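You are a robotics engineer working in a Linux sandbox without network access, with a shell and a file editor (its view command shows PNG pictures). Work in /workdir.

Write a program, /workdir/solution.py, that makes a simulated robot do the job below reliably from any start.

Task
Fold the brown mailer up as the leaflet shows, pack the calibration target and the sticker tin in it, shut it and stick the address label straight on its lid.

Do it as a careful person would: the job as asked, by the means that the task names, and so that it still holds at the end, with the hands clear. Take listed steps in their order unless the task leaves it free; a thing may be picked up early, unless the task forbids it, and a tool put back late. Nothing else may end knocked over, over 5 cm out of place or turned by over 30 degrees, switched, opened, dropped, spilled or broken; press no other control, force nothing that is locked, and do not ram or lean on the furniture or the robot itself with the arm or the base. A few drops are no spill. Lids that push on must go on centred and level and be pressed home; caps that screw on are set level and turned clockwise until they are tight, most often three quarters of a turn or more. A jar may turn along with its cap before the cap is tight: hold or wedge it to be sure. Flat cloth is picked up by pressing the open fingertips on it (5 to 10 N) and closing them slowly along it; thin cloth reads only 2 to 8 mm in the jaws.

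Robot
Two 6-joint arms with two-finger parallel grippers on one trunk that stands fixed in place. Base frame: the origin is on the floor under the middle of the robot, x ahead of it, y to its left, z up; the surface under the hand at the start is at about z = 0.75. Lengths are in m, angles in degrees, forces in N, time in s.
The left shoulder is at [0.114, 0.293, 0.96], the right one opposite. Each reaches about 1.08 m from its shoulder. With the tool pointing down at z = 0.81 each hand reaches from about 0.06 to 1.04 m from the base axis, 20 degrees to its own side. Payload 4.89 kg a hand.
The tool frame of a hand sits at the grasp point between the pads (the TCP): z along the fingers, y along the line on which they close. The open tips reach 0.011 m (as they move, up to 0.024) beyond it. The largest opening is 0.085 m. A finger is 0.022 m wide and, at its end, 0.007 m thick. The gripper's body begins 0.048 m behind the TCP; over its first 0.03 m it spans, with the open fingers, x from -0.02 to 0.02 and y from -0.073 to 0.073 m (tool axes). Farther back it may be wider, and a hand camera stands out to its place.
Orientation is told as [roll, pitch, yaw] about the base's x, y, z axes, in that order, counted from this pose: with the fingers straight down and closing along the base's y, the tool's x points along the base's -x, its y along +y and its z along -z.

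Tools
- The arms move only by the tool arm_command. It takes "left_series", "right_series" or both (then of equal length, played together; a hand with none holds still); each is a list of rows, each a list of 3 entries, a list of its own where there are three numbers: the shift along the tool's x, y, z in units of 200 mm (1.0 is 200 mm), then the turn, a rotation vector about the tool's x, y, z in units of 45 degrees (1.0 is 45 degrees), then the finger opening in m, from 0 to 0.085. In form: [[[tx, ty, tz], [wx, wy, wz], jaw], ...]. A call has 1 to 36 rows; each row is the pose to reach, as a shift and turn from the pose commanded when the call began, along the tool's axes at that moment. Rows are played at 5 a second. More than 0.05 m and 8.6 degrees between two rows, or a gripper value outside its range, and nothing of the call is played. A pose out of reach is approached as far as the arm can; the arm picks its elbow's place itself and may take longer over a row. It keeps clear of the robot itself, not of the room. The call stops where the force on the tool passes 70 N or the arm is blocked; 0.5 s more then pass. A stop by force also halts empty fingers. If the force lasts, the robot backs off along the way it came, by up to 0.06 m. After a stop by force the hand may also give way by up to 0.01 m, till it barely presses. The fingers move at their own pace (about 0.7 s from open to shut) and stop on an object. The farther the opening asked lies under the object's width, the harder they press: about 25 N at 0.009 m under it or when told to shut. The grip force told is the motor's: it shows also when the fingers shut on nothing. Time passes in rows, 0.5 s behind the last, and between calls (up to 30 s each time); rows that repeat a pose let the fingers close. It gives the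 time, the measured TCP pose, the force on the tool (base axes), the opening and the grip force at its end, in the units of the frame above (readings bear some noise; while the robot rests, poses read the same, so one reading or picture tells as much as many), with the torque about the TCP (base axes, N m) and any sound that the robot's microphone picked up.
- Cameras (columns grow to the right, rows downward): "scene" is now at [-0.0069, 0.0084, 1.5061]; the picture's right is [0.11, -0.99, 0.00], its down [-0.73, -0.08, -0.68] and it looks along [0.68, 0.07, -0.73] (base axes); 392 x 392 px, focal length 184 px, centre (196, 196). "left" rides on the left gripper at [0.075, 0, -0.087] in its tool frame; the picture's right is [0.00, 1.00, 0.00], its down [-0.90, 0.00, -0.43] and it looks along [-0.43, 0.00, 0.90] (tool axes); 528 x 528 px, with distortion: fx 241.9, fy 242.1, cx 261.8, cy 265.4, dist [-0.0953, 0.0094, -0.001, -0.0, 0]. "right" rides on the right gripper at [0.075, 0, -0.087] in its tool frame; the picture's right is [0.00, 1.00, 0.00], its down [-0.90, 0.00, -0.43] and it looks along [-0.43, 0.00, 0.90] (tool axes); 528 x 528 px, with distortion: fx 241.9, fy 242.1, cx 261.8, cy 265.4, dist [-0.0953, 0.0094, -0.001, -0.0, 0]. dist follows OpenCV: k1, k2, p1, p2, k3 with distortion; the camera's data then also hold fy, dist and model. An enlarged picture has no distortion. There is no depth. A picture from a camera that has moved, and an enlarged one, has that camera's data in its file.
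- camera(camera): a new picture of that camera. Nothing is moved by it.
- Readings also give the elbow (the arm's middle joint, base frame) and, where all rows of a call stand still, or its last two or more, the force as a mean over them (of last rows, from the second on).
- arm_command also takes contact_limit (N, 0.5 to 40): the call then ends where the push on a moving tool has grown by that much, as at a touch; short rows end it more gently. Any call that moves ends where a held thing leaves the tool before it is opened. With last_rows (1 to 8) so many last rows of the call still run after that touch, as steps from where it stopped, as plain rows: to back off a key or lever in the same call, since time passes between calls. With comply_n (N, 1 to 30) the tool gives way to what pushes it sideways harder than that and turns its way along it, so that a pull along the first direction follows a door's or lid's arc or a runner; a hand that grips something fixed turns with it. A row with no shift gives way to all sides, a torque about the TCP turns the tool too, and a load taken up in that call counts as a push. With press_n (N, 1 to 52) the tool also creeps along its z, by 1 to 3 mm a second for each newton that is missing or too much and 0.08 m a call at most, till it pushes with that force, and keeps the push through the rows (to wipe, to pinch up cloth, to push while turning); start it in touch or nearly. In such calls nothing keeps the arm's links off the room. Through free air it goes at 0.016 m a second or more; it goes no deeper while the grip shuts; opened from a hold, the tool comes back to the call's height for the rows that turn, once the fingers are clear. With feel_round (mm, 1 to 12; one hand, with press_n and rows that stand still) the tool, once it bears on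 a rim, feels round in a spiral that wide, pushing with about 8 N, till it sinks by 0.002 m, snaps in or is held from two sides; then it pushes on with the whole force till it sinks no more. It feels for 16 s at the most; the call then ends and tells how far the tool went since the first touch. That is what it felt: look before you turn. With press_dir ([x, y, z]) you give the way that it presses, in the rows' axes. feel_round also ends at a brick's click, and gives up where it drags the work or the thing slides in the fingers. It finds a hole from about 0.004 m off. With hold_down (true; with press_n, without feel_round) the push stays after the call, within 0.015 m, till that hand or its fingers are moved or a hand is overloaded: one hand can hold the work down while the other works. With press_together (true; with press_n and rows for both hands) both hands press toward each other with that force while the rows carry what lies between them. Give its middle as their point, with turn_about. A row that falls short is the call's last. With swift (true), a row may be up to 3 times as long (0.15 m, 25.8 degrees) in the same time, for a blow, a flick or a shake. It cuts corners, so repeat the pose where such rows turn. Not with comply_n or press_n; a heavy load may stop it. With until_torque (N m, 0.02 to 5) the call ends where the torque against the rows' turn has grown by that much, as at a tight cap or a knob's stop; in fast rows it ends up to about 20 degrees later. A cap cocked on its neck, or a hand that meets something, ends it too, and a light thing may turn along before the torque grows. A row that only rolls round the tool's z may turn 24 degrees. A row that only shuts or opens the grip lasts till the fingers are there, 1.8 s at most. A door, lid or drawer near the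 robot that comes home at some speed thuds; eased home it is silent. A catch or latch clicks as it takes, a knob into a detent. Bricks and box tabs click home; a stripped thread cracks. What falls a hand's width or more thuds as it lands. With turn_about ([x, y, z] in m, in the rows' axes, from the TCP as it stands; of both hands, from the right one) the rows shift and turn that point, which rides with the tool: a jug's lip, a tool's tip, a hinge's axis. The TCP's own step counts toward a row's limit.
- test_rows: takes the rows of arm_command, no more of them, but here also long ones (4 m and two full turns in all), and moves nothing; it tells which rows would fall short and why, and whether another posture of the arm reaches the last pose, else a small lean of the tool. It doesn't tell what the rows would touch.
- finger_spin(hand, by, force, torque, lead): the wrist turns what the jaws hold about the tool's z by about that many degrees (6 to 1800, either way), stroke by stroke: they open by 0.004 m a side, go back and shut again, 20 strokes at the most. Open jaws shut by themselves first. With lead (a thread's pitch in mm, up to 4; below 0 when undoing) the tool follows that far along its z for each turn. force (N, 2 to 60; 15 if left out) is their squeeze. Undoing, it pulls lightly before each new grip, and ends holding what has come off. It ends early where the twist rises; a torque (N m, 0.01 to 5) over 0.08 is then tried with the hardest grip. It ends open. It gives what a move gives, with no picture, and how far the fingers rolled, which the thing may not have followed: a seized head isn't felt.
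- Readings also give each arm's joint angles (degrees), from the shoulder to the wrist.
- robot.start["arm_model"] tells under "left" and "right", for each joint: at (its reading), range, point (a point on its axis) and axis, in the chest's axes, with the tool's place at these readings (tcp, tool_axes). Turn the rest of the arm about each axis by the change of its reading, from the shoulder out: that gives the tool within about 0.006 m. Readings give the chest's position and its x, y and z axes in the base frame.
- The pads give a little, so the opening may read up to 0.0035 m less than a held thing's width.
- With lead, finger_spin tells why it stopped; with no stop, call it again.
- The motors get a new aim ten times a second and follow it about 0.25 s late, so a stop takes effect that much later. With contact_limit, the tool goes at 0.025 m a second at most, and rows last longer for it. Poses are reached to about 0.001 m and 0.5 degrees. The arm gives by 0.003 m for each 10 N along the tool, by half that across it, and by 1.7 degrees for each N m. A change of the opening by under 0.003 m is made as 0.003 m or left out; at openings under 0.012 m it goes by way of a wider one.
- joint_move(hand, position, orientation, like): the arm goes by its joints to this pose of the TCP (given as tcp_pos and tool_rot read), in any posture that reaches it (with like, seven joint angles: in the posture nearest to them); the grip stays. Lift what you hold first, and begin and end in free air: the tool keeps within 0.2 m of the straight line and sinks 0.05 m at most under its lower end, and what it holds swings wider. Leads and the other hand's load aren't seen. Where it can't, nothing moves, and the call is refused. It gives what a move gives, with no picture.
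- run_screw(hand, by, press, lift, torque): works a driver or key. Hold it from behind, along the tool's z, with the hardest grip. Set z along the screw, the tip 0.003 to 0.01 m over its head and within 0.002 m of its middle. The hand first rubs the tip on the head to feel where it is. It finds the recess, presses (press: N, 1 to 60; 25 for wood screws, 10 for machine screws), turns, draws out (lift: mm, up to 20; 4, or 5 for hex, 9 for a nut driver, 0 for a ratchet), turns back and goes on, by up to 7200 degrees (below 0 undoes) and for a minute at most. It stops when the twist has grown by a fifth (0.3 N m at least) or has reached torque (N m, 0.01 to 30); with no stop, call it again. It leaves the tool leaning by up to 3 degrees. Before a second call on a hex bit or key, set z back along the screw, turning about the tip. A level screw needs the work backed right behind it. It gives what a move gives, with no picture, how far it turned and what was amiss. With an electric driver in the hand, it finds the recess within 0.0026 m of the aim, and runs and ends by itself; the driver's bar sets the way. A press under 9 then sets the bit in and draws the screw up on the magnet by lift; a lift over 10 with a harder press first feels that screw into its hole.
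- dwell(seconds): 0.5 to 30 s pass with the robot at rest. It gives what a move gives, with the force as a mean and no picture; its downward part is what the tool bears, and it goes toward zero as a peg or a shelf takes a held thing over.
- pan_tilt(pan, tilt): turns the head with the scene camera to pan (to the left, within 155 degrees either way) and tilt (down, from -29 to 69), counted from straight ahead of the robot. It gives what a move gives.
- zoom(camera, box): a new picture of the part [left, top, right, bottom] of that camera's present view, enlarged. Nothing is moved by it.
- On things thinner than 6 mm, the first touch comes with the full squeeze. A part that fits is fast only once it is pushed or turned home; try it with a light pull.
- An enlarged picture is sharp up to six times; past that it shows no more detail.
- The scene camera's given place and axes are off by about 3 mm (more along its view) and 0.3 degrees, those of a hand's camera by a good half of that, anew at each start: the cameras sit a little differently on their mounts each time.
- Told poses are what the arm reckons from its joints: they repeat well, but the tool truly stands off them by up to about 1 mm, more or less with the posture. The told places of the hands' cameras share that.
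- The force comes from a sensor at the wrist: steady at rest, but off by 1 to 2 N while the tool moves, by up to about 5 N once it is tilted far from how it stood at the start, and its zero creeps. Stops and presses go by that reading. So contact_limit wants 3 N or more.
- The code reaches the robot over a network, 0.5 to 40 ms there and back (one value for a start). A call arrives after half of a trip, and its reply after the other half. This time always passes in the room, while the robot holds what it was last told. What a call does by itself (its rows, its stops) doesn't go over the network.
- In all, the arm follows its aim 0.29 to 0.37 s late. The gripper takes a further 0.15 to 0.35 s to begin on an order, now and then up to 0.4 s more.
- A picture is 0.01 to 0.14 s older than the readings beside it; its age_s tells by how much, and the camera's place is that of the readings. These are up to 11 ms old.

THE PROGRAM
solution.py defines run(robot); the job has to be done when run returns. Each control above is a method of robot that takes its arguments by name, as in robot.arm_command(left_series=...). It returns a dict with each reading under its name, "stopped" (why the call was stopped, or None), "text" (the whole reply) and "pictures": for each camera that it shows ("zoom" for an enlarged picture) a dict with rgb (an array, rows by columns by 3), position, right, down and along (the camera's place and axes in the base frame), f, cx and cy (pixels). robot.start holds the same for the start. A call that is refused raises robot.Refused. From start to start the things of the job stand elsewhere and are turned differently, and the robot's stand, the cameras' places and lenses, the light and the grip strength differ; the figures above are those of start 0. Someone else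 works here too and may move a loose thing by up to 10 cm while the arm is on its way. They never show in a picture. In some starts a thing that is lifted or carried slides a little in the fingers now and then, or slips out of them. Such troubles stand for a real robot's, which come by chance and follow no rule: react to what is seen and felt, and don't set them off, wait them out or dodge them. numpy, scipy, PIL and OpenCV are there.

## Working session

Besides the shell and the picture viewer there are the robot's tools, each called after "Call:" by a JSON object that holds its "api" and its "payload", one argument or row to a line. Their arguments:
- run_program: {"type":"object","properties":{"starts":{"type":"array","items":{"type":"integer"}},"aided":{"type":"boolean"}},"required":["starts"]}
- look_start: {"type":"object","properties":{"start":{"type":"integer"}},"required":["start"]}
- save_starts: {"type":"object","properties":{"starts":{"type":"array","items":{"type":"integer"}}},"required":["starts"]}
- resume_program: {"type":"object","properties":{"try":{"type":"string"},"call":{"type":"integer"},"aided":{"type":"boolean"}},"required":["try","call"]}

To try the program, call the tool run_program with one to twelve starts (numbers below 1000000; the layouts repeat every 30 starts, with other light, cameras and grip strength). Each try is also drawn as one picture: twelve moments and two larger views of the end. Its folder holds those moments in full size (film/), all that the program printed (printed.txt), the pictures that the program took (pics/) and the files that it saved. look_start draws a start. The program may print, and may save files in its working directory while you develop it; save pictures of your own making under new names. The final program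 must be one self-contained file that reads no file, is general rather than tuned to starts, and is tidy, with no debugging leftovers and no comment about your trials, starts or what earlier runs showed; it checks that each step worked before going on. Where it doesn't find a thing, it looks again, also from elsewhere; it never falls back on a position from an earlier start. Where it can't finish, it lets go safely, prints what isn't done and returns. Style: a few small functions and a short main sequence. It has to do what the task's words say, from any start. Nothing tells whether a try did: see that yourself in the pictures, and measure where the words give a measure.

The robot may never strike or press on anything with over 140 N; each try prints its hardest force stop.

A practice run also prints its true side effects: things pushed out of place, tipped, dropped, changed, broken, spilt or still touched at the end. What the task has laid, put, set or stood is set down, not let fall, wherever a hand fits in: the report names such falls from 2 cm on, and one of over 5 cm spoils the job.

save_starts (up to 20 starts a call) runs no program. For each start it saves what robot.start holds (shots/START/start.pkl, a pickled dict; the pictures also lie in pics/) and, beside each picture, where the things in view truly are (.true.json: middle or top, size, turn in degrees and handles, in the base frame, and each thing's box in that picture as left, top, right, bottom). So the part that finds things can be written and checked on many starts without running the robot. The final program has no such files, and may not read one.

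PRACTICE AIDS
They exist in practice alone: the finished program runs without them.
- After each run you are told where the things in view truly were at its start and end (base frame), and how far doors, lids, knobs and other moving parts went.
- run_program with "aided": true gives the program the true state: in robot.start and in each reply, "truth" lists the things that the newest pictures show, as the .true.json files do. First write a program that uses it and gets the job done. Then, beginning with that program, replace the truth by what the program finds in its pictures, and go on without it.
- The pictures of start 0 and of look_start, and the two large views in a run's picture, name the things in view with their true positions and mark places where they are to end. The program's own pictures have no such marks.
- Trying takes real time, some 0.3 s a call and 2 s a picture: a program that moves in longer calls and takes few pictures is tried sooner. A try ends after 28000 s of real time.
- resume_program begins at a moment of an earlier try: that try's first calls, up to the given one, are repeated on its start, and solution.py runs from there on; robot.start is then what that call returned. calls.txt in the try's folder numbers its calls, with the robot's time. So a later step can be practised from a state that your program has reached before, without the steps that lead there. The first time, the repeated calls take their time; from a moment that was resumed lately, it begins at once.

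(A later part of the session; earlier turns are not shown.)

```bash
cd /workdir && ls src dev keep && wc -l src/*.py && cat src/a_geo.py src/c_arms.py
```

```text
dev:
cal.py
chk.py
common.py
e1.py
e2.py
e3.py
e4.py
e5.py
e6.py
e7.py
e8.py
ed.py
fake.py
geo.py
hook.py
last.sh
layouts.pkl
layouts_raw.pkl
lg.sh
lib2.py
lockstat.py
lt.py
m1.py
m2.py
m3.py
mk.sh
mont.py
off.py
peek.py
plan_rows.py
probe.py
probe_show.py
rows.pkl
rp.py
s1.py
s2.py
s3.py
side_probe.py
slides.py
sw29.py
sw_all.py
sw_slide.py
sweep.py
vall.py
vitem.py
vt.py
xlib.py

keep:
dev046.py
src_v1
src_v2
src_v3
src_v4
src_v5
v1.py

src:
a_geo.py
b_vis.py
c_arms.py
d_place.py
e_fold.py
f_pack.py
g_shut.py
h_label.py
z_main.py
  181 src/a_geo.py
  178 src/b_vis.py
  113 src/c_arms.py
  225 src/d_place.py
  184 src/e_fold.py
  112 src/f_pack.py
   99 src/g_shut.py
   95 src/h_label.py
   34 src/z_main.py
 1221 total
"""Fold the mailer, pack it, shut it and label it.

Lengths are in mm and angles in degrees. In the mailer's own frame u runs to the right along its
long side, v towards the lid and w up from the table.
"""
import re
from collections import namedtuple
from contextlib import suppress

import cv2
import numpy as np
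from scipy.ndimage import map_coordinates
from scipy.optimize import least_squares
from scipy.spatial.transform import Rotation

TABLE = 750.0
U, V, W = np.eye(3)
SIDE = {'left': -1, 'right': 1}
OTHER = {'left': 'right', 'right': 'left'}
DOWN = np.diag([-1.0, 1.0, -1.0])
TIP = np.array([(x, y, z) for a, b, z in ((11, 7, 0), (7, 12.5, -6)) for x in (-a, a) for y in (-b, b)])

Pose = namedtuple('Pose', 'p R jaw')


class Failed(Exception):
    """A step did not work."""


def require(condition, trouble):
    if not condition:
        raise Failed(trouble)


# ---------------------------------------------------------------- geometry

def sin(angle):
    return np.sin(np.radians(angle))


def cos(angle):
    return np.cos(np.radians(angle))


def wrap(angle, period=360):
    return (angle + period / 2) % period - period / 2


def ramp(x, start, end):
    return np.clip((x - start) / (end - start), 0, 1)


def turn(axis, angle):
    return cv2.Rodrigues(np.radians(angle) * np.asarray(axis, float))[0]


def pointing(z, camera):
    """Tool axes with the fingers along z and the camera on the given side."""
    z = z / np.linalg.norm(z)
    y = np.cross(z, camera)
    y /= np.linalg.norm(y)
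    return np.column_stack([np.cross(y, z), y, z])


def lean(du=0, dv=0, camera=-V):
    """Tool axes pointing down, with the wrist leaning towards +u and +v by these angles."""
    return pointing(-np.array([sin(du) / cos(du), sin(dv) / cos(dv), 1]), camera)


def finger_reach(jaw):
    """How far the fingertips stand beyond the TCP at this opening."""
    return np.sqrt(57.5 ** 2 - (jaw / 2 - 5.5) ** 2) - 33.5


def against(point, push, R):
    """Where the middle of the shut fingertips is when their leading corner pushes on a point."""
    corners = TIP @ R.T
    lead = corners @ push
    weight = np.exp((lead - lead.max()) / 1.5)
    corner = weight @ corners / weight.sum()
    return np.asarray(point, float) - corner + push * (corner @ push - lead.max())


def shifted(pose, by, jaw=None):
    return Pose(pose.p + by, pose.R, pose.jaw if jaw is None else jaw)


class Frame:
    """A place on the table and a turn about the vertical."""

    def __init__(self, x, y, yaw):
        self.x, self.y, self.yaw = x, y, yaw
        self.origin = np.array([x, y, TABLE])
        self.R = turn(W, yaw)

    def point(self, p):
        return self.origin + np.asarray(p, float) @ self.R.T

    def local(self, p):
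        return (p - self.origin) @ self.R

    def moved(self, du=0, dv=0, dyaw=0):
        return Frame(*self.point((du, dv, 0))[:2], self.yaw + dyaw)

    def pose(self, tip, R, jaw=0):
        """The pose that puts the fingertips here."""
        R = self.R @ R
        return Pose(self.point(tip) - R[:, 2] * finger_reach(jaw), R, jaw)


# ---------------------------------------------------------------- shapes, as lists of convex solids

def prism(outline, bottom, top):
    return np.array([(u, v, w) for w in (bottom, top) for u, v in outline], float)


def rectangle(u0, u1, v0, v1):
    return [(u0, v0), (u1, v0), (u1, v1), (u0, v1)]


def cuboid(length, width, bottom, top):
    return [prism(rectangle(-length / 2, length / 2, -width / 2, width / 2), bottom, top)]


def mailer_panels():
    """For each panel: the panel it hangs on, a point on its crease, the crease's axis, its outline."""
    ear = [(85, 54), (128.5, 54), (131.5, 57), (131.5, 91), (107, 105), (85, 106.5)]
    wing = [(76.8, 112), (92, 115.5), (103, 123), (115, 137), (125, 155), (125.3, 183.5), (76.8, 201)]
    tuck = [(72.5, 209.3), (72.5, 240), (66, 254), (53, 259.5)]
    panels = {'base': (None, None, None, rectangle(-88.3, 88.3, -51.5, 51.5)),
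              'front': ('base', -51.5 * V, -U, rectangle(-85, 85, -108.8, -51.5)),
              'back': ('base', 51.5 * V, U, rectangle(-85, 85, 51.5, 109.5)),
              'lid': ('back', 109.5 * V, U, rectangle(-76.8, 76.8, 109.5, 209.3)),
              'tuck': ('lid', 209.3 * V, U, tuck + [(-u, v) for u, v in tuck[::-1]])}
    sided = {'front ear': ('front', [(u, -v) for u, v in ear]), 'back ear': ('back', ear), 'wing': ('lid', wing),
             'outer': ('base', rectangle(88.3, 146.3, -52.7, 52.7)),
             'top': ('{} outer', rectangle(146.3, 153.1, -49, 49)),
             'inner': ('{} top', [(153.1, -49), (207.8, -45.8), (207.8, 45.8), (153.1, 49)])}
    for hand, s in SIDE.items():
        for name, (parent, shape) in sided.items():
            panels[f'{hand} {name}'] = (parent.format(hand), s * shape[0][0] * U, -s * V,
                                        [(s * u, v) for u, v in shape])
    return {name: (*panel[:3], prism(panel[3], 0, 3)) for name, panel in panels.items()}


PANELS = mailer_panels()


def mailer_shape(folds):
    """The mailer with its creases bent by these angles."""
    placed, solids = {'base': (np.eye(3), np.zeros(3))}, []
    for name, (parent, crease, axis, solid) in PANELS.items():
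        if parent:
            (R, t), bend, pivot = placed[parent], turn(axis, folds.get(name, 0)), crease + 1.5 * W
            placed[name] = R @ bend, t + R @ (pivot - bend @ pivot)
        solids.append(solid @ placed[name][0].T + placed[name][1])
    return solids


def ears(hand):
    return {f'{hand} front ear': 90, f'{hand} back ear': 90}


def side_wall(hand):
    return {f'{hand} outer': 90, f'{hand} top': 90, f'{hand} inner': 90}


SQUARES = [(8 * i - 32, 8 * j - 20, (i + j) % 2 == 0) for i in range(8) for j in range(5)]


def checker_shape(height):
    return [prism(rectangle(u, u + 8, v, v + 8), height, height) for u, v, dark in SQUARES if dark]


def gripper_shape(pose):
    gap, tip = pose.jaw / 2, finger_reach(pose.jaw)
    fingers = [np.vstack([prism(rectangle(-14, 14, s * (gap - 3), s * (gap + 16)), tip + 3, tip - 30),
                          prism(rectangle(-22, 22, s * 10, s * 78), -60, -70)]) for s in (-1, 1)]
    return [solid @ pose.R.T + pose.p for solid in fingers + cuboid(44, 60, -40, -70)]


# ---------------------------------------------------------------- the robot

class Arms:
    """Moves the hands through poses of the base frame and keeps the latest readings."""

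    def __init__(self, robot):
        self.robot, self.state, self.clicked, self.trail = robot, dict(robot.start), False, []
        self.aim = {hand: self.pose(hand) for hand in SIDE}
        self.mounts, self.whites = {hand: np.zeros(6) for hand in SIDE}, {}

    def pose(self, hand):
        R = Rotation.from_euler('xyz', self.state[f'{hand}_tool_rot'], degrees=True).as_matrix() @ DOWN
        jaw = np.clip(self.state[f'{hand}_width'] * 1000, 0, 85)
        return Pose(np.array(self.state[f'{hand}_tcp_pos']) * 1000, R, jaw)

    def tip(self, hand):
        pose = self.pose(hand)
        return pose.p + pose.R[:, 2] * finger_reach(pose.jaw)

    def force(self, hand):
        return np.array(self.state[f'{hand}_wrist_force'])

    def pinches_card(self, hand):
        return 1.5 < self.pose(hand).jaw < 5

    def wait(self, seconds):
        self.state.update(self.robot.dwell(seconds=seconds))

    def resync(self, hand):
        self.aim[hand] = self.pose(hand)._replace(jaw=self.aim[hand].jaw)

    def look(self, *hands):
        """Let these hands, which must be in free air, come to rest and take their pictures."""
        self.wait(0.5)
        for hand in hands:
            self.resync(hand)
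        views = [View(hand, self.robot.camera(camera=hand)['pictures'][hand], self.mounts[hand], self.whites.get(hand),
                      [self.pose(h) for h in SIDE]) for hand in hands]
        self.whites = {**{view.name: view.white for view in views}, **self.whites}
        return views

    def rows(self, hand, way, step):
        rows, last = [], self.aim[hand]
        for pose in way:
            spin = Rotation.from_matrix(last.R.T @ pose.R).as_rotvec(degrees=True)
            count = max(1, int(np.ceil(max(np.linalg.norm(pose.p - last.p) / step, np.linalg.norm(spin) / 8) - 1e-6)))
            rows += [Pose(last.p + (pose.p - last.p) * t, last.R @ turn(spin, t), pose.jaw)
                     for t in np.arange(1, count + 1) / count]
            last = pose
        return rows

    def play(self, rows, **options):
        """Play up to 36 rows; return how many are done with and whether a touch ended them."""
        for hand, poses in rows.items():
            p, R, _ = self.aim[hand]
            options[f'{hand}_series'] = [[((pose.p - p) @ R / 200).tolist(),
                                          (Rotation.from_matrix(R.T @ pose.R).as_rotvec(degrees=True) / 45).tolist(),
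                                          float(pose.jaw) / 1000] for pose in poses]
        reply = self.robot.arm_command(**options)
        self.state.update(reply)
        self.clicked |= 'click' in reply['text']
        stop = reply['stopped'] or ''
        short = [1000 * float(gap) for gap in re.findall(r'short by ([\d.]+) m', reply['text'])]
        row = re.search(r'in row (\d+)', stop)
        done = int(row[1]) - 1 if row else len(poses)
        self.trail += [{**self.aim, **{hand: rows[hand][k] for hand in rows}} for k in range(done)]
        for hand, poses in rows.items():
            self.aim[hand] = poses[-1]
            if stop or short:
                self.resync(hand)
        touched = 'contact_limit' in options and 'force' in stop
        require(max(short, default=0) < 10, 'a pose is out of reach')
        require(not stop or touched or 'held thing' in stop, f'the arm was stopped ({stop})')
        return done, touched

    def go(self, ways, step=40, **options):
        """Take each hand through its poses; return whether a touch ended the move."""
        rows = {hand: self.rows(hand, way, step) for hand, way in ways.items()}
        count, done, touched = max(map(len, rows.values())), 0, False
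        rows = {hand: poses + poses[-1:] * (count - len(poses)) for hand, poses in rows.items()}
        while done < count and not touched:
            played, touched = self.play({hand: poses[done:done + 36] for hand, poses in rows.items()}, **options)
            done += played
        return touched

    def move(self, hand, *way, **options):
        return self.go({hand: way}, **options)

    def attempt(self, step, *args):
        """Do a step; if it fails, take both hands back the way they came. Return whether it went through."""
        self.trail = [dict(self.aim)]
        try:
            step(self, *args)
            return True
        except Failed as trouble:
            print(f'Backing out because {trouble}.')
            self.go({hand: [aims[hand] for aims in self.trail[::-1]] for hand in SIDE})
            return False

    def hold_down(self, hand, f, u, v, R, force):
        """Pin the card lying here to the table with the shut fingertips."""
        w = 3 - (TIP @ R.T)[:, 2].min()
        self.move(hand, f.pose((u, v, w + 30), R), f.pose((u, v, w + 3), R))
        self.move(hand, f.pose((u, v, w - 8), R), step=4, contact_limit=6)
        aim = self.aim[hand]
        z = aim.R[:, 2]
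        self.move(hand, *[shifted(aim, -0.2 * force * z[2] * z * (1, 1, 0))] * 5,
                  press_n=force, hold_down=True, press_dir=(-aim.R[2]).tolist())
        give = aim.R @ ((0.15, 0.15, 0.3) * (self.force(hand) @ aim.R))
        self.aim[hand] = aim._replace(p=self.pose(hand).p - give)
        require(self.force(hand)[2] > force / 2, 'the hand does not pin the card')
```

```bash
cd /workdir && cat src/d_place.py src/e_fold.py
```

```text
# ---------------------------------------------------------------- finding things

Block = namedtuple('Block', 'frame length width height')
Bench = namedtuple('Bench', 'edge board feeder')


def clearance(points, blocks):
    """How far each point is from the nearest block; negative inside one."""
    gaps = []
    for frame, length, width, height in blocks:
        beyond = np.abs(frame.local(points)) - (length / 2, width / 2, 0)
        beyond[..., 2] = np.where(points[..., 2] > TABLE, beyond[..., 2] - height, -1e3)
        gaps.append(np.linalg.norm(np.maximum(beyond, 0), axis=-1) + np.minimum(beyond.max(axis=-1), 0))
    return np.min(gaps, axis=0)


def obstacles(bench):
    """The board, the things on it, the feeder and its label."""
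    return [Block(bench.board, 150, 190, 8), Block(bench.board, 100, 150, 25), Block(bench.feeder, 120, 118, 75),
            Block(bench.feeder.moved(0, -61), 72, 46, 76)]


def apart(a, b):
    """How far two frames differ, with a degree counted as 2 mm."""
    return max(np.hypot(a.x - b.x, a.y - b.y), 2 * abs(wrap(a.yaw - b.yaw)))


def best_of(sightings):
    return max(sightings, key=lambda seen: seen.support)


def locate(views, cue, solids, near, reach, yaws, pitch, reaches=REACHES):
    return refine(views, cue, lambda _: solids, search(views, cue, solids, near, reach, yaws, pitch), reaches=reaches)


def overhead(place, distance, jaw=0, aside=0):
    """A pose for looking down at this place; it leans back where the place is far away."""
    R = lean(0, -20 * ramp(place.x, 600, 850))
    return Frame(place.x, place.y, -90).pose(aside * U - distance * R[:, 2], R, jaw)


def find_feeder(views, near, reach):
    """The feeder, turned so that its label sticks out towards -v; None if it is not seen."""
    seen = locate(views, dark_cue, cuboid(120, 118, 0, 75), near, reach, range(0, 90, 9), 12)
    sides = [seen.frame.moved(dyaw=90 * k) for k in range(4)]
    patch = prism(rectangle(-25, 25, -50, -43), 75, 75)
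    light = [sum(sample(view.rgb[..., 1] * view.clear, view.pixel(side.point(patch))).mean() for view in views)
             for side in sides]
    return sides[np.argmax(light)] if seen.support > 0.3 else None


def survey(arms):
    """Find the table's edge, the board, the feeder and the flat mailer, and calibrate the hand cameras on it."""
    middle = Frame(660, 60, -90)
    for v, w in ((0, 370), (70, 420), (-70, 330)):
        arms.go({hand: [middle.pose((s * 200, v, w), lean())] for hand, s in SIDE.items()})
        views = arms.look(*SIDE)
        blank = locate(views, card_cue, mailer_shape({}), middle, 210, range(0, 360, 6), 14)
        board = locate(views, board_cue, cuboid(150, 190, 0, 8), middle.moved(-330, 30), 200, range(0, 180, 9), 14)
        feeder = find_feeder(views, middle.moved(330, 10), 190)
        if blank.support < 0.6 or board.support < 0.5 or not feeder:
            continue
        over = Frame(min(blank.frame.moved(0, 50).x, 700), blank.frame.moved(0, 50).y, -90)
        arms.go({hand: [over.pose((s * 115, 0, 300), lean(camera=s * U))] for hand, s in SIDE.items()})
        views, mounts = views + arms.look(*SIDE), dict(arms.mounts)
        blank = refine(views, card_cue, mailer_shape, blank.frame, mounts=mounts)
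        for view in views:
            view.mount = mounts[view.name]
        edge = find_edge(views)
        if blank.support > 0.7 and edge:
            arms.mounts = mounts
            return Bench(edge, board.frame, feeder), blank.frame
    raise Failed("the mailer, the kitting board, the label feeder or the table's edge is not in sight")


def sight_mailer(views, near, folds, reach=120):
    loose = [name for name in ('front', 'back', 'lid') if folds.get(name, 90) < 90]
    seen = refine(views, card_cue, mailer_shape, near, folds, loose)
    if seen.support < 0.7:
        yaws = near.yaw + np.arange(-0.35 * reach, 0.35 * reach + 1, 6)
        found = search(views, card_cue, mailer_shape(folds), near, reach, yaws, 8)
        seen = best_of([seen, refine(views, card_cue, mailer_shape, found, folds, loose)])
    return seen


def misfit(views, f, folds):
    """By how many pixels the mailer's silhouette with these folds differs from the card in the pictures."""
    solids = [f.point(solid) for solid in mailer_shape(folds)]
    return sum((np.abs(view.cover(solids) - view.cue(card_cue)) * view.clear).sum() for view in views)


class Mailer:
    """Where the mailer was last seen, the station where it is worked on, and the folds that it has by now."""

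    def __init__(self, arms, bench, frame):
        self.arms, self.bench, self.frame, self.station = arms, bench, frame, choose_station(bench)
        self.folds, self.views = {}, []

    def find(self, hands=tuple(SIDE), change=()):
        """Look at it from above with these hands; return whether its folds show this change."""
        for distance, reach in ((240, 120), (330, 240)):
            self.arms.go({hand: [overhead(self.frame, distance, aside=SIDE[hand] * 150)] for hand in hands})
            views = self.arms.look(*hands)
            seen = sight_mailer(views, self.frame, {**self.folds, **dict(change)}, reach)
            if change and seen.support < 0.7:
                seen = best_of([seen, sight_mailer(views, self.frame, self.folds, reach)])
            if seen.support > 0.55:
                self.frame, self.views = seen.frame, views
                return all(misfit(views, seen.frame, {**seen.folds, name: change[name]})
                           < misfit(views, seen.frame, {**seen.folds, name: self.folds.get(name, 0)}) + 200
                           for name in change)
        raise Failed('the mailer is not in sight, or not folded as it should be by now')

    def place(self):
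        """Bring it to its station, unless it is there: slid while it is flat, later on led by its front wall."""
        for _ in range(8):
            u, v, _ = self.station.local(self.frame.origin)
            if abs(u) < 15 and -8 < v < 20 and abs(wrap(self.frame.yaw - self.station.yaw)) < 7:
                return
            if not self.folds:
                self.arms.attempt(slide_to_station, self)
            elif self.arms.attempt(hold_front_wall, self.frame, self.station, 'left'):
                self.frame = self.station
            self.find(['right'] if self.folds else SIDE)
        raise Failed("the mailer does not get to the table's edge")

    def fold(self, change, step, *args):
        """Repeat a step until it has gone through and is seen to have made this change."""
        for _ in range(3):
            self.place()
            went_through = self.arms.attempt(step, self.frame, *args)
            if self.find(change=change) and went_through:
                self.folds.update(change)
                return
        raise Failed(f'a step has failed three times ({", ".join(change)})')


# ---------------------------------------------------------------- sliding the flat mailer to the table's edge

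def rim_points(solids, count):
    """Points along the lower and upper rims of prisms."""
    rims = [rim for solid in solids for rim in np.split(solid, 2)]
    return np.vstack([np.linspace(rim, np.roll(rim, 1, axis=0), count, endpoint=False).reshape(-1, 3) for rim in rims])


BLANK_RIM = rim_points([solid for name, solid in zip(PANELS, mailer_shape({})) if name not in ('base', 'back')], 4)
BLANK_RIM = BLANK_RIM[BLANK_RIM[:, 2] == 0]
HAND_ROOM = np.vstack([np.linspace((s * 150, 70, 10), (s * u, v, w), 12) for s in (-1, 1)
                       for u, v, w in ((240, 50, 15), (256, 75, 55), (300, 20, 70), (335, -10, 70))]
                      + [np.linspace((-150, 200, 55), (-295, 225, 70), 8)])


def choose_station(bench):
    """The place for folding: the front wall overhangs the edge, with room for the flaps and the hands."""
    def merit(f):
        room = clearance(f.point(np.vstack([BLANK_RIM, HAND_ROOM])), obstacles(bench)).min()
        return min(room, 25) - abs(f.y - 60) / 25

    return max((bench.edge.moved(u, 22) for u in range(-220, 121, 5)), key=merit)


def plan_slide(start, goal, bench):
    """Frames that take the flat mailer to the goal, past the obstacles; the last stretch runs straight in."""
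    near, swing = goal.moved(0, 25), wrap(goal.yaw - start.yaw)
    count = int(max(np.hypot(near.x - start.x, near.y - start.y) / 10, abs(swing) / 3.5)) + 5
    straight = np.linspace((start.x, start.y, start.yaw), (near.x, near.y, start.yaw + swing), count)
    detours = sin(np.outer(np.linspace(0, 180, count), (1, 2, 3, 4)))

    def costs(x):
        way = straight + detours @ x.reshape(-1, 3)
        frames = [Frame(*place) for place in way]
        rim = np.array([f.point(BLANK_RIM) for f in frames])
        depth = bench.edge.local(np.array([f.origin for f in frames]))[:, 1]
        pinch = np.maximum(15 - clearance(rim, obstacles(bench)), 0)
        return np.concatenate([(np.diff(way, axis=0) * (1, 1, 2.5)).ravel(), 2 * np.linalg.norm(pinch, axis=1),
                               0.3 * np.maximum(165 * ramp(np.abs(way[:, 2] - way[-1, 2]), 10, 70) - depth, 0),
                               np.maximum(bench.edge.local(rim)[..., 1].max(axis=1) - 460, 0)])

    way = straight + detours @ least_squares(costs, np.zeros(12), max_nfev=20).x.reshape(-1, 3)
    return [Frame(*place) for place in way] + [goal.moved(0, v) for v in (15, 5, -2)]


def cage_pose(f, hand, cage, gap, w):
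    """A fingertip in the corner between an ear and a side flap; two opposite corners cage the mailer."""
    swap, diagonal = cage
    su, sv = SIDE[hand] * swap, SIDE[hand] * swap * diagonal
    return f.pose((su * (144.1 + gap), sv * (64 + gap), w + 1.9), lean(-7 * su, -7 * sv, -swap * (V + diagonal * U)))


def cage_span(way, cage, bench):
    """For how many frames of the way this cage keeps the arms uncrossed and the fingers clear; and how near it lies."""
    tips = np.array([[cage_pose(f, hand, cage, 8, 0).p * (1, 1, 0) + TABLE * W for hand in SIDE] for f in way])
    board, _, *feeder = obstacles(bench)
    fine = ((tips[:, 0, 1] - tips[:, 1, 1] > 90)
            & (clearance(tips, [board]) > 22).all(axis=1) & (clearance(tips, feeder) > 55).all(axis=1))
    stretch = np.linalg.norm(tips[..., :2] - [(114, 293), (114, -293)], axis=-1).max(axis=1)
    return np.argmin([*(fine & (stretch < 850)), False]), -stretch[0]


def slide_blank(arms, way, cage):
    """Push the flat mailer along the way, with the fingertips just off the table; return where it should now be."""
    def both(*places):
        return {hand: [cage_pose(f, hand, cage, gap, w) for f, gap, w in places] for hand in SIDE}

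    arms.go(both((way[0], 8, 12)), step=25)
    if not arms.go(both((way[0], 8, 0.8)), step=3, contact_limit=5):
        arms.go(both((way[0], 4, 0.8), *[(f, 1.5, 0.8) for f in way + way[-1:]]), step=15, contact_limit=12)
    end = min(way, key=lambda f: sum(np.linalg.norm(pose.p - arms.pose(hand).p)
                                     for hand, (pose,) in both((f, 1.5, 0.8)).items()))
    arms.go(both((end, 5, 5), (end, 6, 110)))
    return end


def slide_to_station(arms, mailer):
    """Slide the flat mailer as far towards its station as one placing of the fingers allows."""
    f = mailer.frame
    way = plan_slide(f, mailer.station, mailer.bench)
    span, _, cage = max((*cage_span(way, (a, b), mailer.bench), (a, b)) for a in (-1, 1) for b in (-1, 1))
    require(span > 2, 'there is no room for the fingers beside the flat mailer')
    arms.go({hand: [cage_pose(f, hand, cage, 8, 130), cage_pose(f, hand, cage, 8, 70)] for hand in SIDE})
    seen = sight_mailer(arms.look(*SIDE), f, {})
    require(seen.support > 0.4 and apart(seen.frame, f) < 7, 'the mailer is not where it was')
    mailer.frame = slide_blank(arms, way[:span], cage)


# ---------------------------------------------------------------- folding the tray

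def wall_push(f, R, crease, outward, angle, r):
    """Fingertips behind a wall that stands at this angle, r from its crease."""
    along, push = outward * cos(angle) + W * sin(angle), W * cos(angle) - outward * sin(angle)
    return f.pose(against(crease + along * r - 1.5 * push, push, R), R)


def raise_front_wall(arms, f):
    """Lift the overhanging front wall from below and overbend it, since it springs back."""
    R = lean(24, -24)

    def at(angle, r=None):
        r = r or 48 + 11 * ramp(angle, 40, -9) + 6 * ramp(angle, 40, 130)
        return wall_push(f, R, np.array([25, -51.5, 1.5]), -V, angle, r)

    arms.go({'left': [f.pose((15, 28, 90), lean(0, 25))],
             'right': [f.pose((32, -135, 60), R), f.pose((32, -120, -19), R)]})
    arms.hold_down('left', f, 15, 28, lean(0, 25), 25)
    arms.move('right', *map(at, [*range(-9, 130, 6), 132]), *[shifted(at(132), -W * d) for d in (5, 10, 14, 17, 19)])
    arms.wait(8)
    arms.move('right', *[at(a, 43) for a in (135, 120, 100, 80, 65)], f.pose((45, -85, 90), R))
    arms.move('left', f.pose((15, 35, 40), lean(0, 25)), f.pose((-30, 45, 110), lean(0, 15)))


def crease_back_wall(arms, f):
    """Pin the back wall and tip the base up by the front wall; with the base down again, the lid stands clear."""
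    def grip(tip, jaw=0, r=9):
        angle = min(tip + 85, 125)
        along = W * sin(angle) - V * cos(angle)
        crease = np.array([45, 51.5 - 103 * cos(tip), 1.5 + 103 * sin(tip)])
        return f.pose(crease + along * r, pointing(-along * cos(20) - U * sin(20), U), jaw)

    R, base_down = lean(-25, 25, -U), [grip(tip, 70) for tip in range(40, -1, -8)]
    arms.go({'left': [f.pose((-45, 96, 60), R)], 'right': [grip(40, 70, 85)]})
    arms.hold_down('left', f, -45, 96, R, 15)
    for _ in range(3):
        arms.move('right', grip(40, 70, 85), *base_down, *[grip(0)] * 5)
        require(arms.pinches_card('right'), 'the front wall does not stand')
        arms.move('right', *map(grip, range(5, 86, 5)))
        arms.wait(5)
        if arms.pinches_card('right'):
            arms.move('right', *map(grip, range(80, 39, -5)))
            break
        arms.move('right', grip(85, 70, 85))
    arms.go({'right': base_down[:1] * 4,
             'left': [f.pose((-60, 110, 40), R), f.pose((-190, 190, 100), lean(-45, 0, -U))]})
    arms.move('right', *base_down, base_down[-1], grip(0, 70, 85))


def raise_back_wall(arms, f):
    """Lift the back wall by its lid, then overbend it."""
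    def at(angle, r):
        k = ramp(angle, 50, 120)
        return wall_push(f, lean(20 * k - 45, 20 * k, -U), np.array([35 * k - 55, 51.5, 1.5]), V, angle, r)

    R, aside = lean(25, 0, U), lean(-45, 0, -U)
    arms.go({'left': [f.pose((-150, 222, 60), aside), at(17, 180)], 'right': [f.pose((150, -20, 100), R)]})
    arms.hold_down('right', f, 160, 5, R, 25)
    arms.move('left', *[at(a, 180) for a in range(24, 123, 6)])
    arms.move('left', at(125, 150), at(127, 110), at(128, 75), at(131, 50), step=20)
    arms.move('left', *[at(a, 33 / cos(180 - a)) for a in (136, 141, 146, 151, 156, 160)])
    arms.wait(8)
    arms.move('left', at(138, 46), at(126, 60), at(122, 120), *[at(a, 180) for a in (115, 105, 97, 89, 81, 73)],
              f.pose((-190, 150, 160), aside))
    arms.move('right', f.pose((160, 5, 40), R), f.pose((150, -50, 100), R))


def wall_pinch(f, hand, w, jaw, v=-51.5):
    s = SIDE[hand]
    return f.pose((s * (50 + 0.27 * (w - 25)), v, w), lean(s * 15, 0, s * U), jaw)


def hold_front_wall(arms, f, station, hand, *steps):
    """The other hand sets the front wall upright and the mailer on its station, and holds on during the steps."""
    holder = OTHER[hand]
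    arms.move(holder, wall_pinch(f, holder, 95, 50, -58))
    arms.move(holder, wall_pinch(f, holder, 25, 50, -58), wall_pinch(f, holder, 25, 50),
              *[wall_pinch(f, holder, 25, 0)] * 3, step=25)
    require(arms.pinches_card(holder), 'the front wall is not in the fingers')
    arms.move(holder, wall_pinch(station, holder, 25, 0), step=10)
    require(arms.pinches_card(holder), 'the front wall has left the fingers')
    for step in steps:
        step(arms, station, hand)
    arms.move(holder, *[wall_pinch(station, holder, 25, 45)] * 2, wall_pinch(station, holder, 25, 45, -56),
              wall_pinch(station, holder, 100, 45, -56))


def flap_push(f, R, s, end, crease, angle):
    """Fingertips behind an upright flap on side s that is bent in by this angle from the front (-1) or back (1)."""
    along, push = s * U * cos(angle) - end * V * sin(angle), -s * U * sin(angle) - end * V * cos(angle)
    tip = against(np.array(crease) + along * (38 - 4 * ramp(angle, 40, 110)) - 1.5 * push, push, R)
    return f.pose((*tip[:2], crease[2]), R)


def fold_ears(arms, f, hand):
    s = SIDE[hand]

    def at(end, angle, w=19):
        tilt = s * (1 - ramp(angle, 40, 110))
        return flap_push(f, lean(48 * tilt, -25) if end > 0 else lean(25 * tilt), s, end, (85 * s, 55 * end, w), angle)

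    behind = [f.pose((s * 165, 90, 110), lean(s * 25, -20)), f.pose((s * 148, 90, 23), lean(s * 42, -25)), at(1, -22)]
    for end, way_in in ((1, behind), (-1, [at(-1, -25, 85), at(-1, -25)])):
        arms.move(hand, *way_in, *[at(end, a) for a in [*range(-10, 151, 10), *[160] * 9, 140, 120]], at(end, 120, 85))


def right_back_wall(arms, f, hand):
    """Push the back wall upright, so that its ears lie low enough for the side walls to close over them."""
    s = SIDE[hand]
    R = lean(s * 45, 20, s * U)
    arms.move(hand, f.pose((s * 185, 30, 130), lean(s * 30)),
              *[f.pose((s * u, v, 120), R) for u, v in ((165, 125), (105, 125), (105, 80))])
    arms.move(hand, *[f.pose((s * 105, 52, 120), R)] * 3, step=10)
    arms.move(hand, f.pose((s * 105, 75, 120), R), f.pose((s * 175, 85, 125), R),
              f.pose((s * 185, 20, 120), lean(s * 30, -20)))


def raise_side_wall(arms, f, hand):
    """Get under the overhanging corner of the side flap, lift it and push its inner part over the ears."""
    s = SIDE[hand]
    R = lean(s * 42, -8 * ramp(f.x, 420, 500))

    def lift(angle):
        r = 113 - 18 * ramp(angle, 0, 85)
        return f.pose((s * (88.3 + r * cos(angle) + 12 * sin(angle)), 40 * ramp(angle, 20, 80) - 45,
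                       1.5 + r * sin(angle) - 12 * cos(angle)), R)

    def over(u, w, tilt):
        tip = against((s * u, -5, w), -0.8 * s * U - 0.6 * W, lean(s * tilt, -8))
        return f.pose((tip[0], -5, tip[2]), lean(s * tilt, -8))

    arms.move(hand, f.pose((s * 205, -45, 110), R), f.pose((s * 230, -50, 20), R))
    arms.move(hand, f.pose((s * 230, -47, -20), R), f.pose((s * 203, -45, -20), R), step=20)
    arms.move(hand, *map(lift, [*range(0, 31, 5), *range(36, 91, 6)]))
    arms.move(hand, *[over(*a) for a in ((84, 92, 30), (74, 89, 18), (65, 82, 8), (58, 73, 0), (55, 66, 0))], step=8)


def lock_side_wall(arms, f, hand):
    """Roll the inner wall down between the open fingers, squeeze it to the outer one and press its tab home."""
    s, R = SIDE[hand], lean(0, -8)

    def jaws(inner, outer, w, jaw=None):
        return f.pose((s * (inner + outer) / 2, -5, w), R, outer - inner if jaw is None else jaw)

    arms.move(hand, *[jaws(56, outer, 66) for outer in (66, 76, 86, 98, 98)])
    arms.move(hand, *[jaws(*a) for a in ((56, 98, 54), (56, 95, 43), (57, 93, 33), (58, 92, 24), (59, 91, 16))], step=5)
    for inner, w in ((63, 17), (68, 19), (73, 21), (77, 23)):
        arms.move(hand, *[jaws(inner, 90.5, w)] * 2)
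    arms.move(hand, *[jaws(80, 89.8, 23, 0)] * 2)
    arms.move(hand, jaws(80, 89.8, 19, 0), step=1)
    arms.move(hand, *[jaws(80, 89.8, 19)] * 3)
    arms.move(hand, *[jaws(70, 100, 19)] * 2)
    arms.move(hand, jaws(70, 100, 75), f.pose((s * 84, 0, 75), R), f.pose((s * 84, 0, 67), R))
    arms.move(hand, f.pose((s * 84, 0, 55), R), step=3, contact_limit=10)
    arms.move(hand, f.pose((s * 84, 0, 100), R))


def fold_side_wall(arms, mailer, hand, *first):
    """Fold it over the ears; once more if its tab is not heard to click home."""
    arms.clicked = False
    for _ in range(2):
        mailer.fold(side_wall(hand), hold_front_wall, mailer.station, hand, *first, raise_side_wall, lock_side_wall)
        if arms.clicked:
            return


def fold_tray(arms, mailer):
    """Only the side walls need the mailer right at the edge, where the arms may be cramped by the trunk."""
    at_edge = mailer.station
    mailer.station = at_edge.moved(0, 50 * ramp(at_edge.x, 460, 360))
    mailer.find()
    mailer.fold({'front': 85}, raise_front_wall)
    mailer.fold({'back': 40, 'lid': 0}, crease_back_wall)
    mailer.fold({'back': 86}, raise_back_wall)
    for hand in SIDE:
        mailer.fold(ears(hand), hold_front_wall, mailer.station, hand, fold_ears)
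    mailer.station = at_edge
    fold_side_wall(arms, mailer, 'right', right_back_wall)
    fold_side_wall(arms, mailer, 'left')
    mailer.folds.update(front=90, back=90)
    mailer.station = at_edge.moved(0, 53)
```

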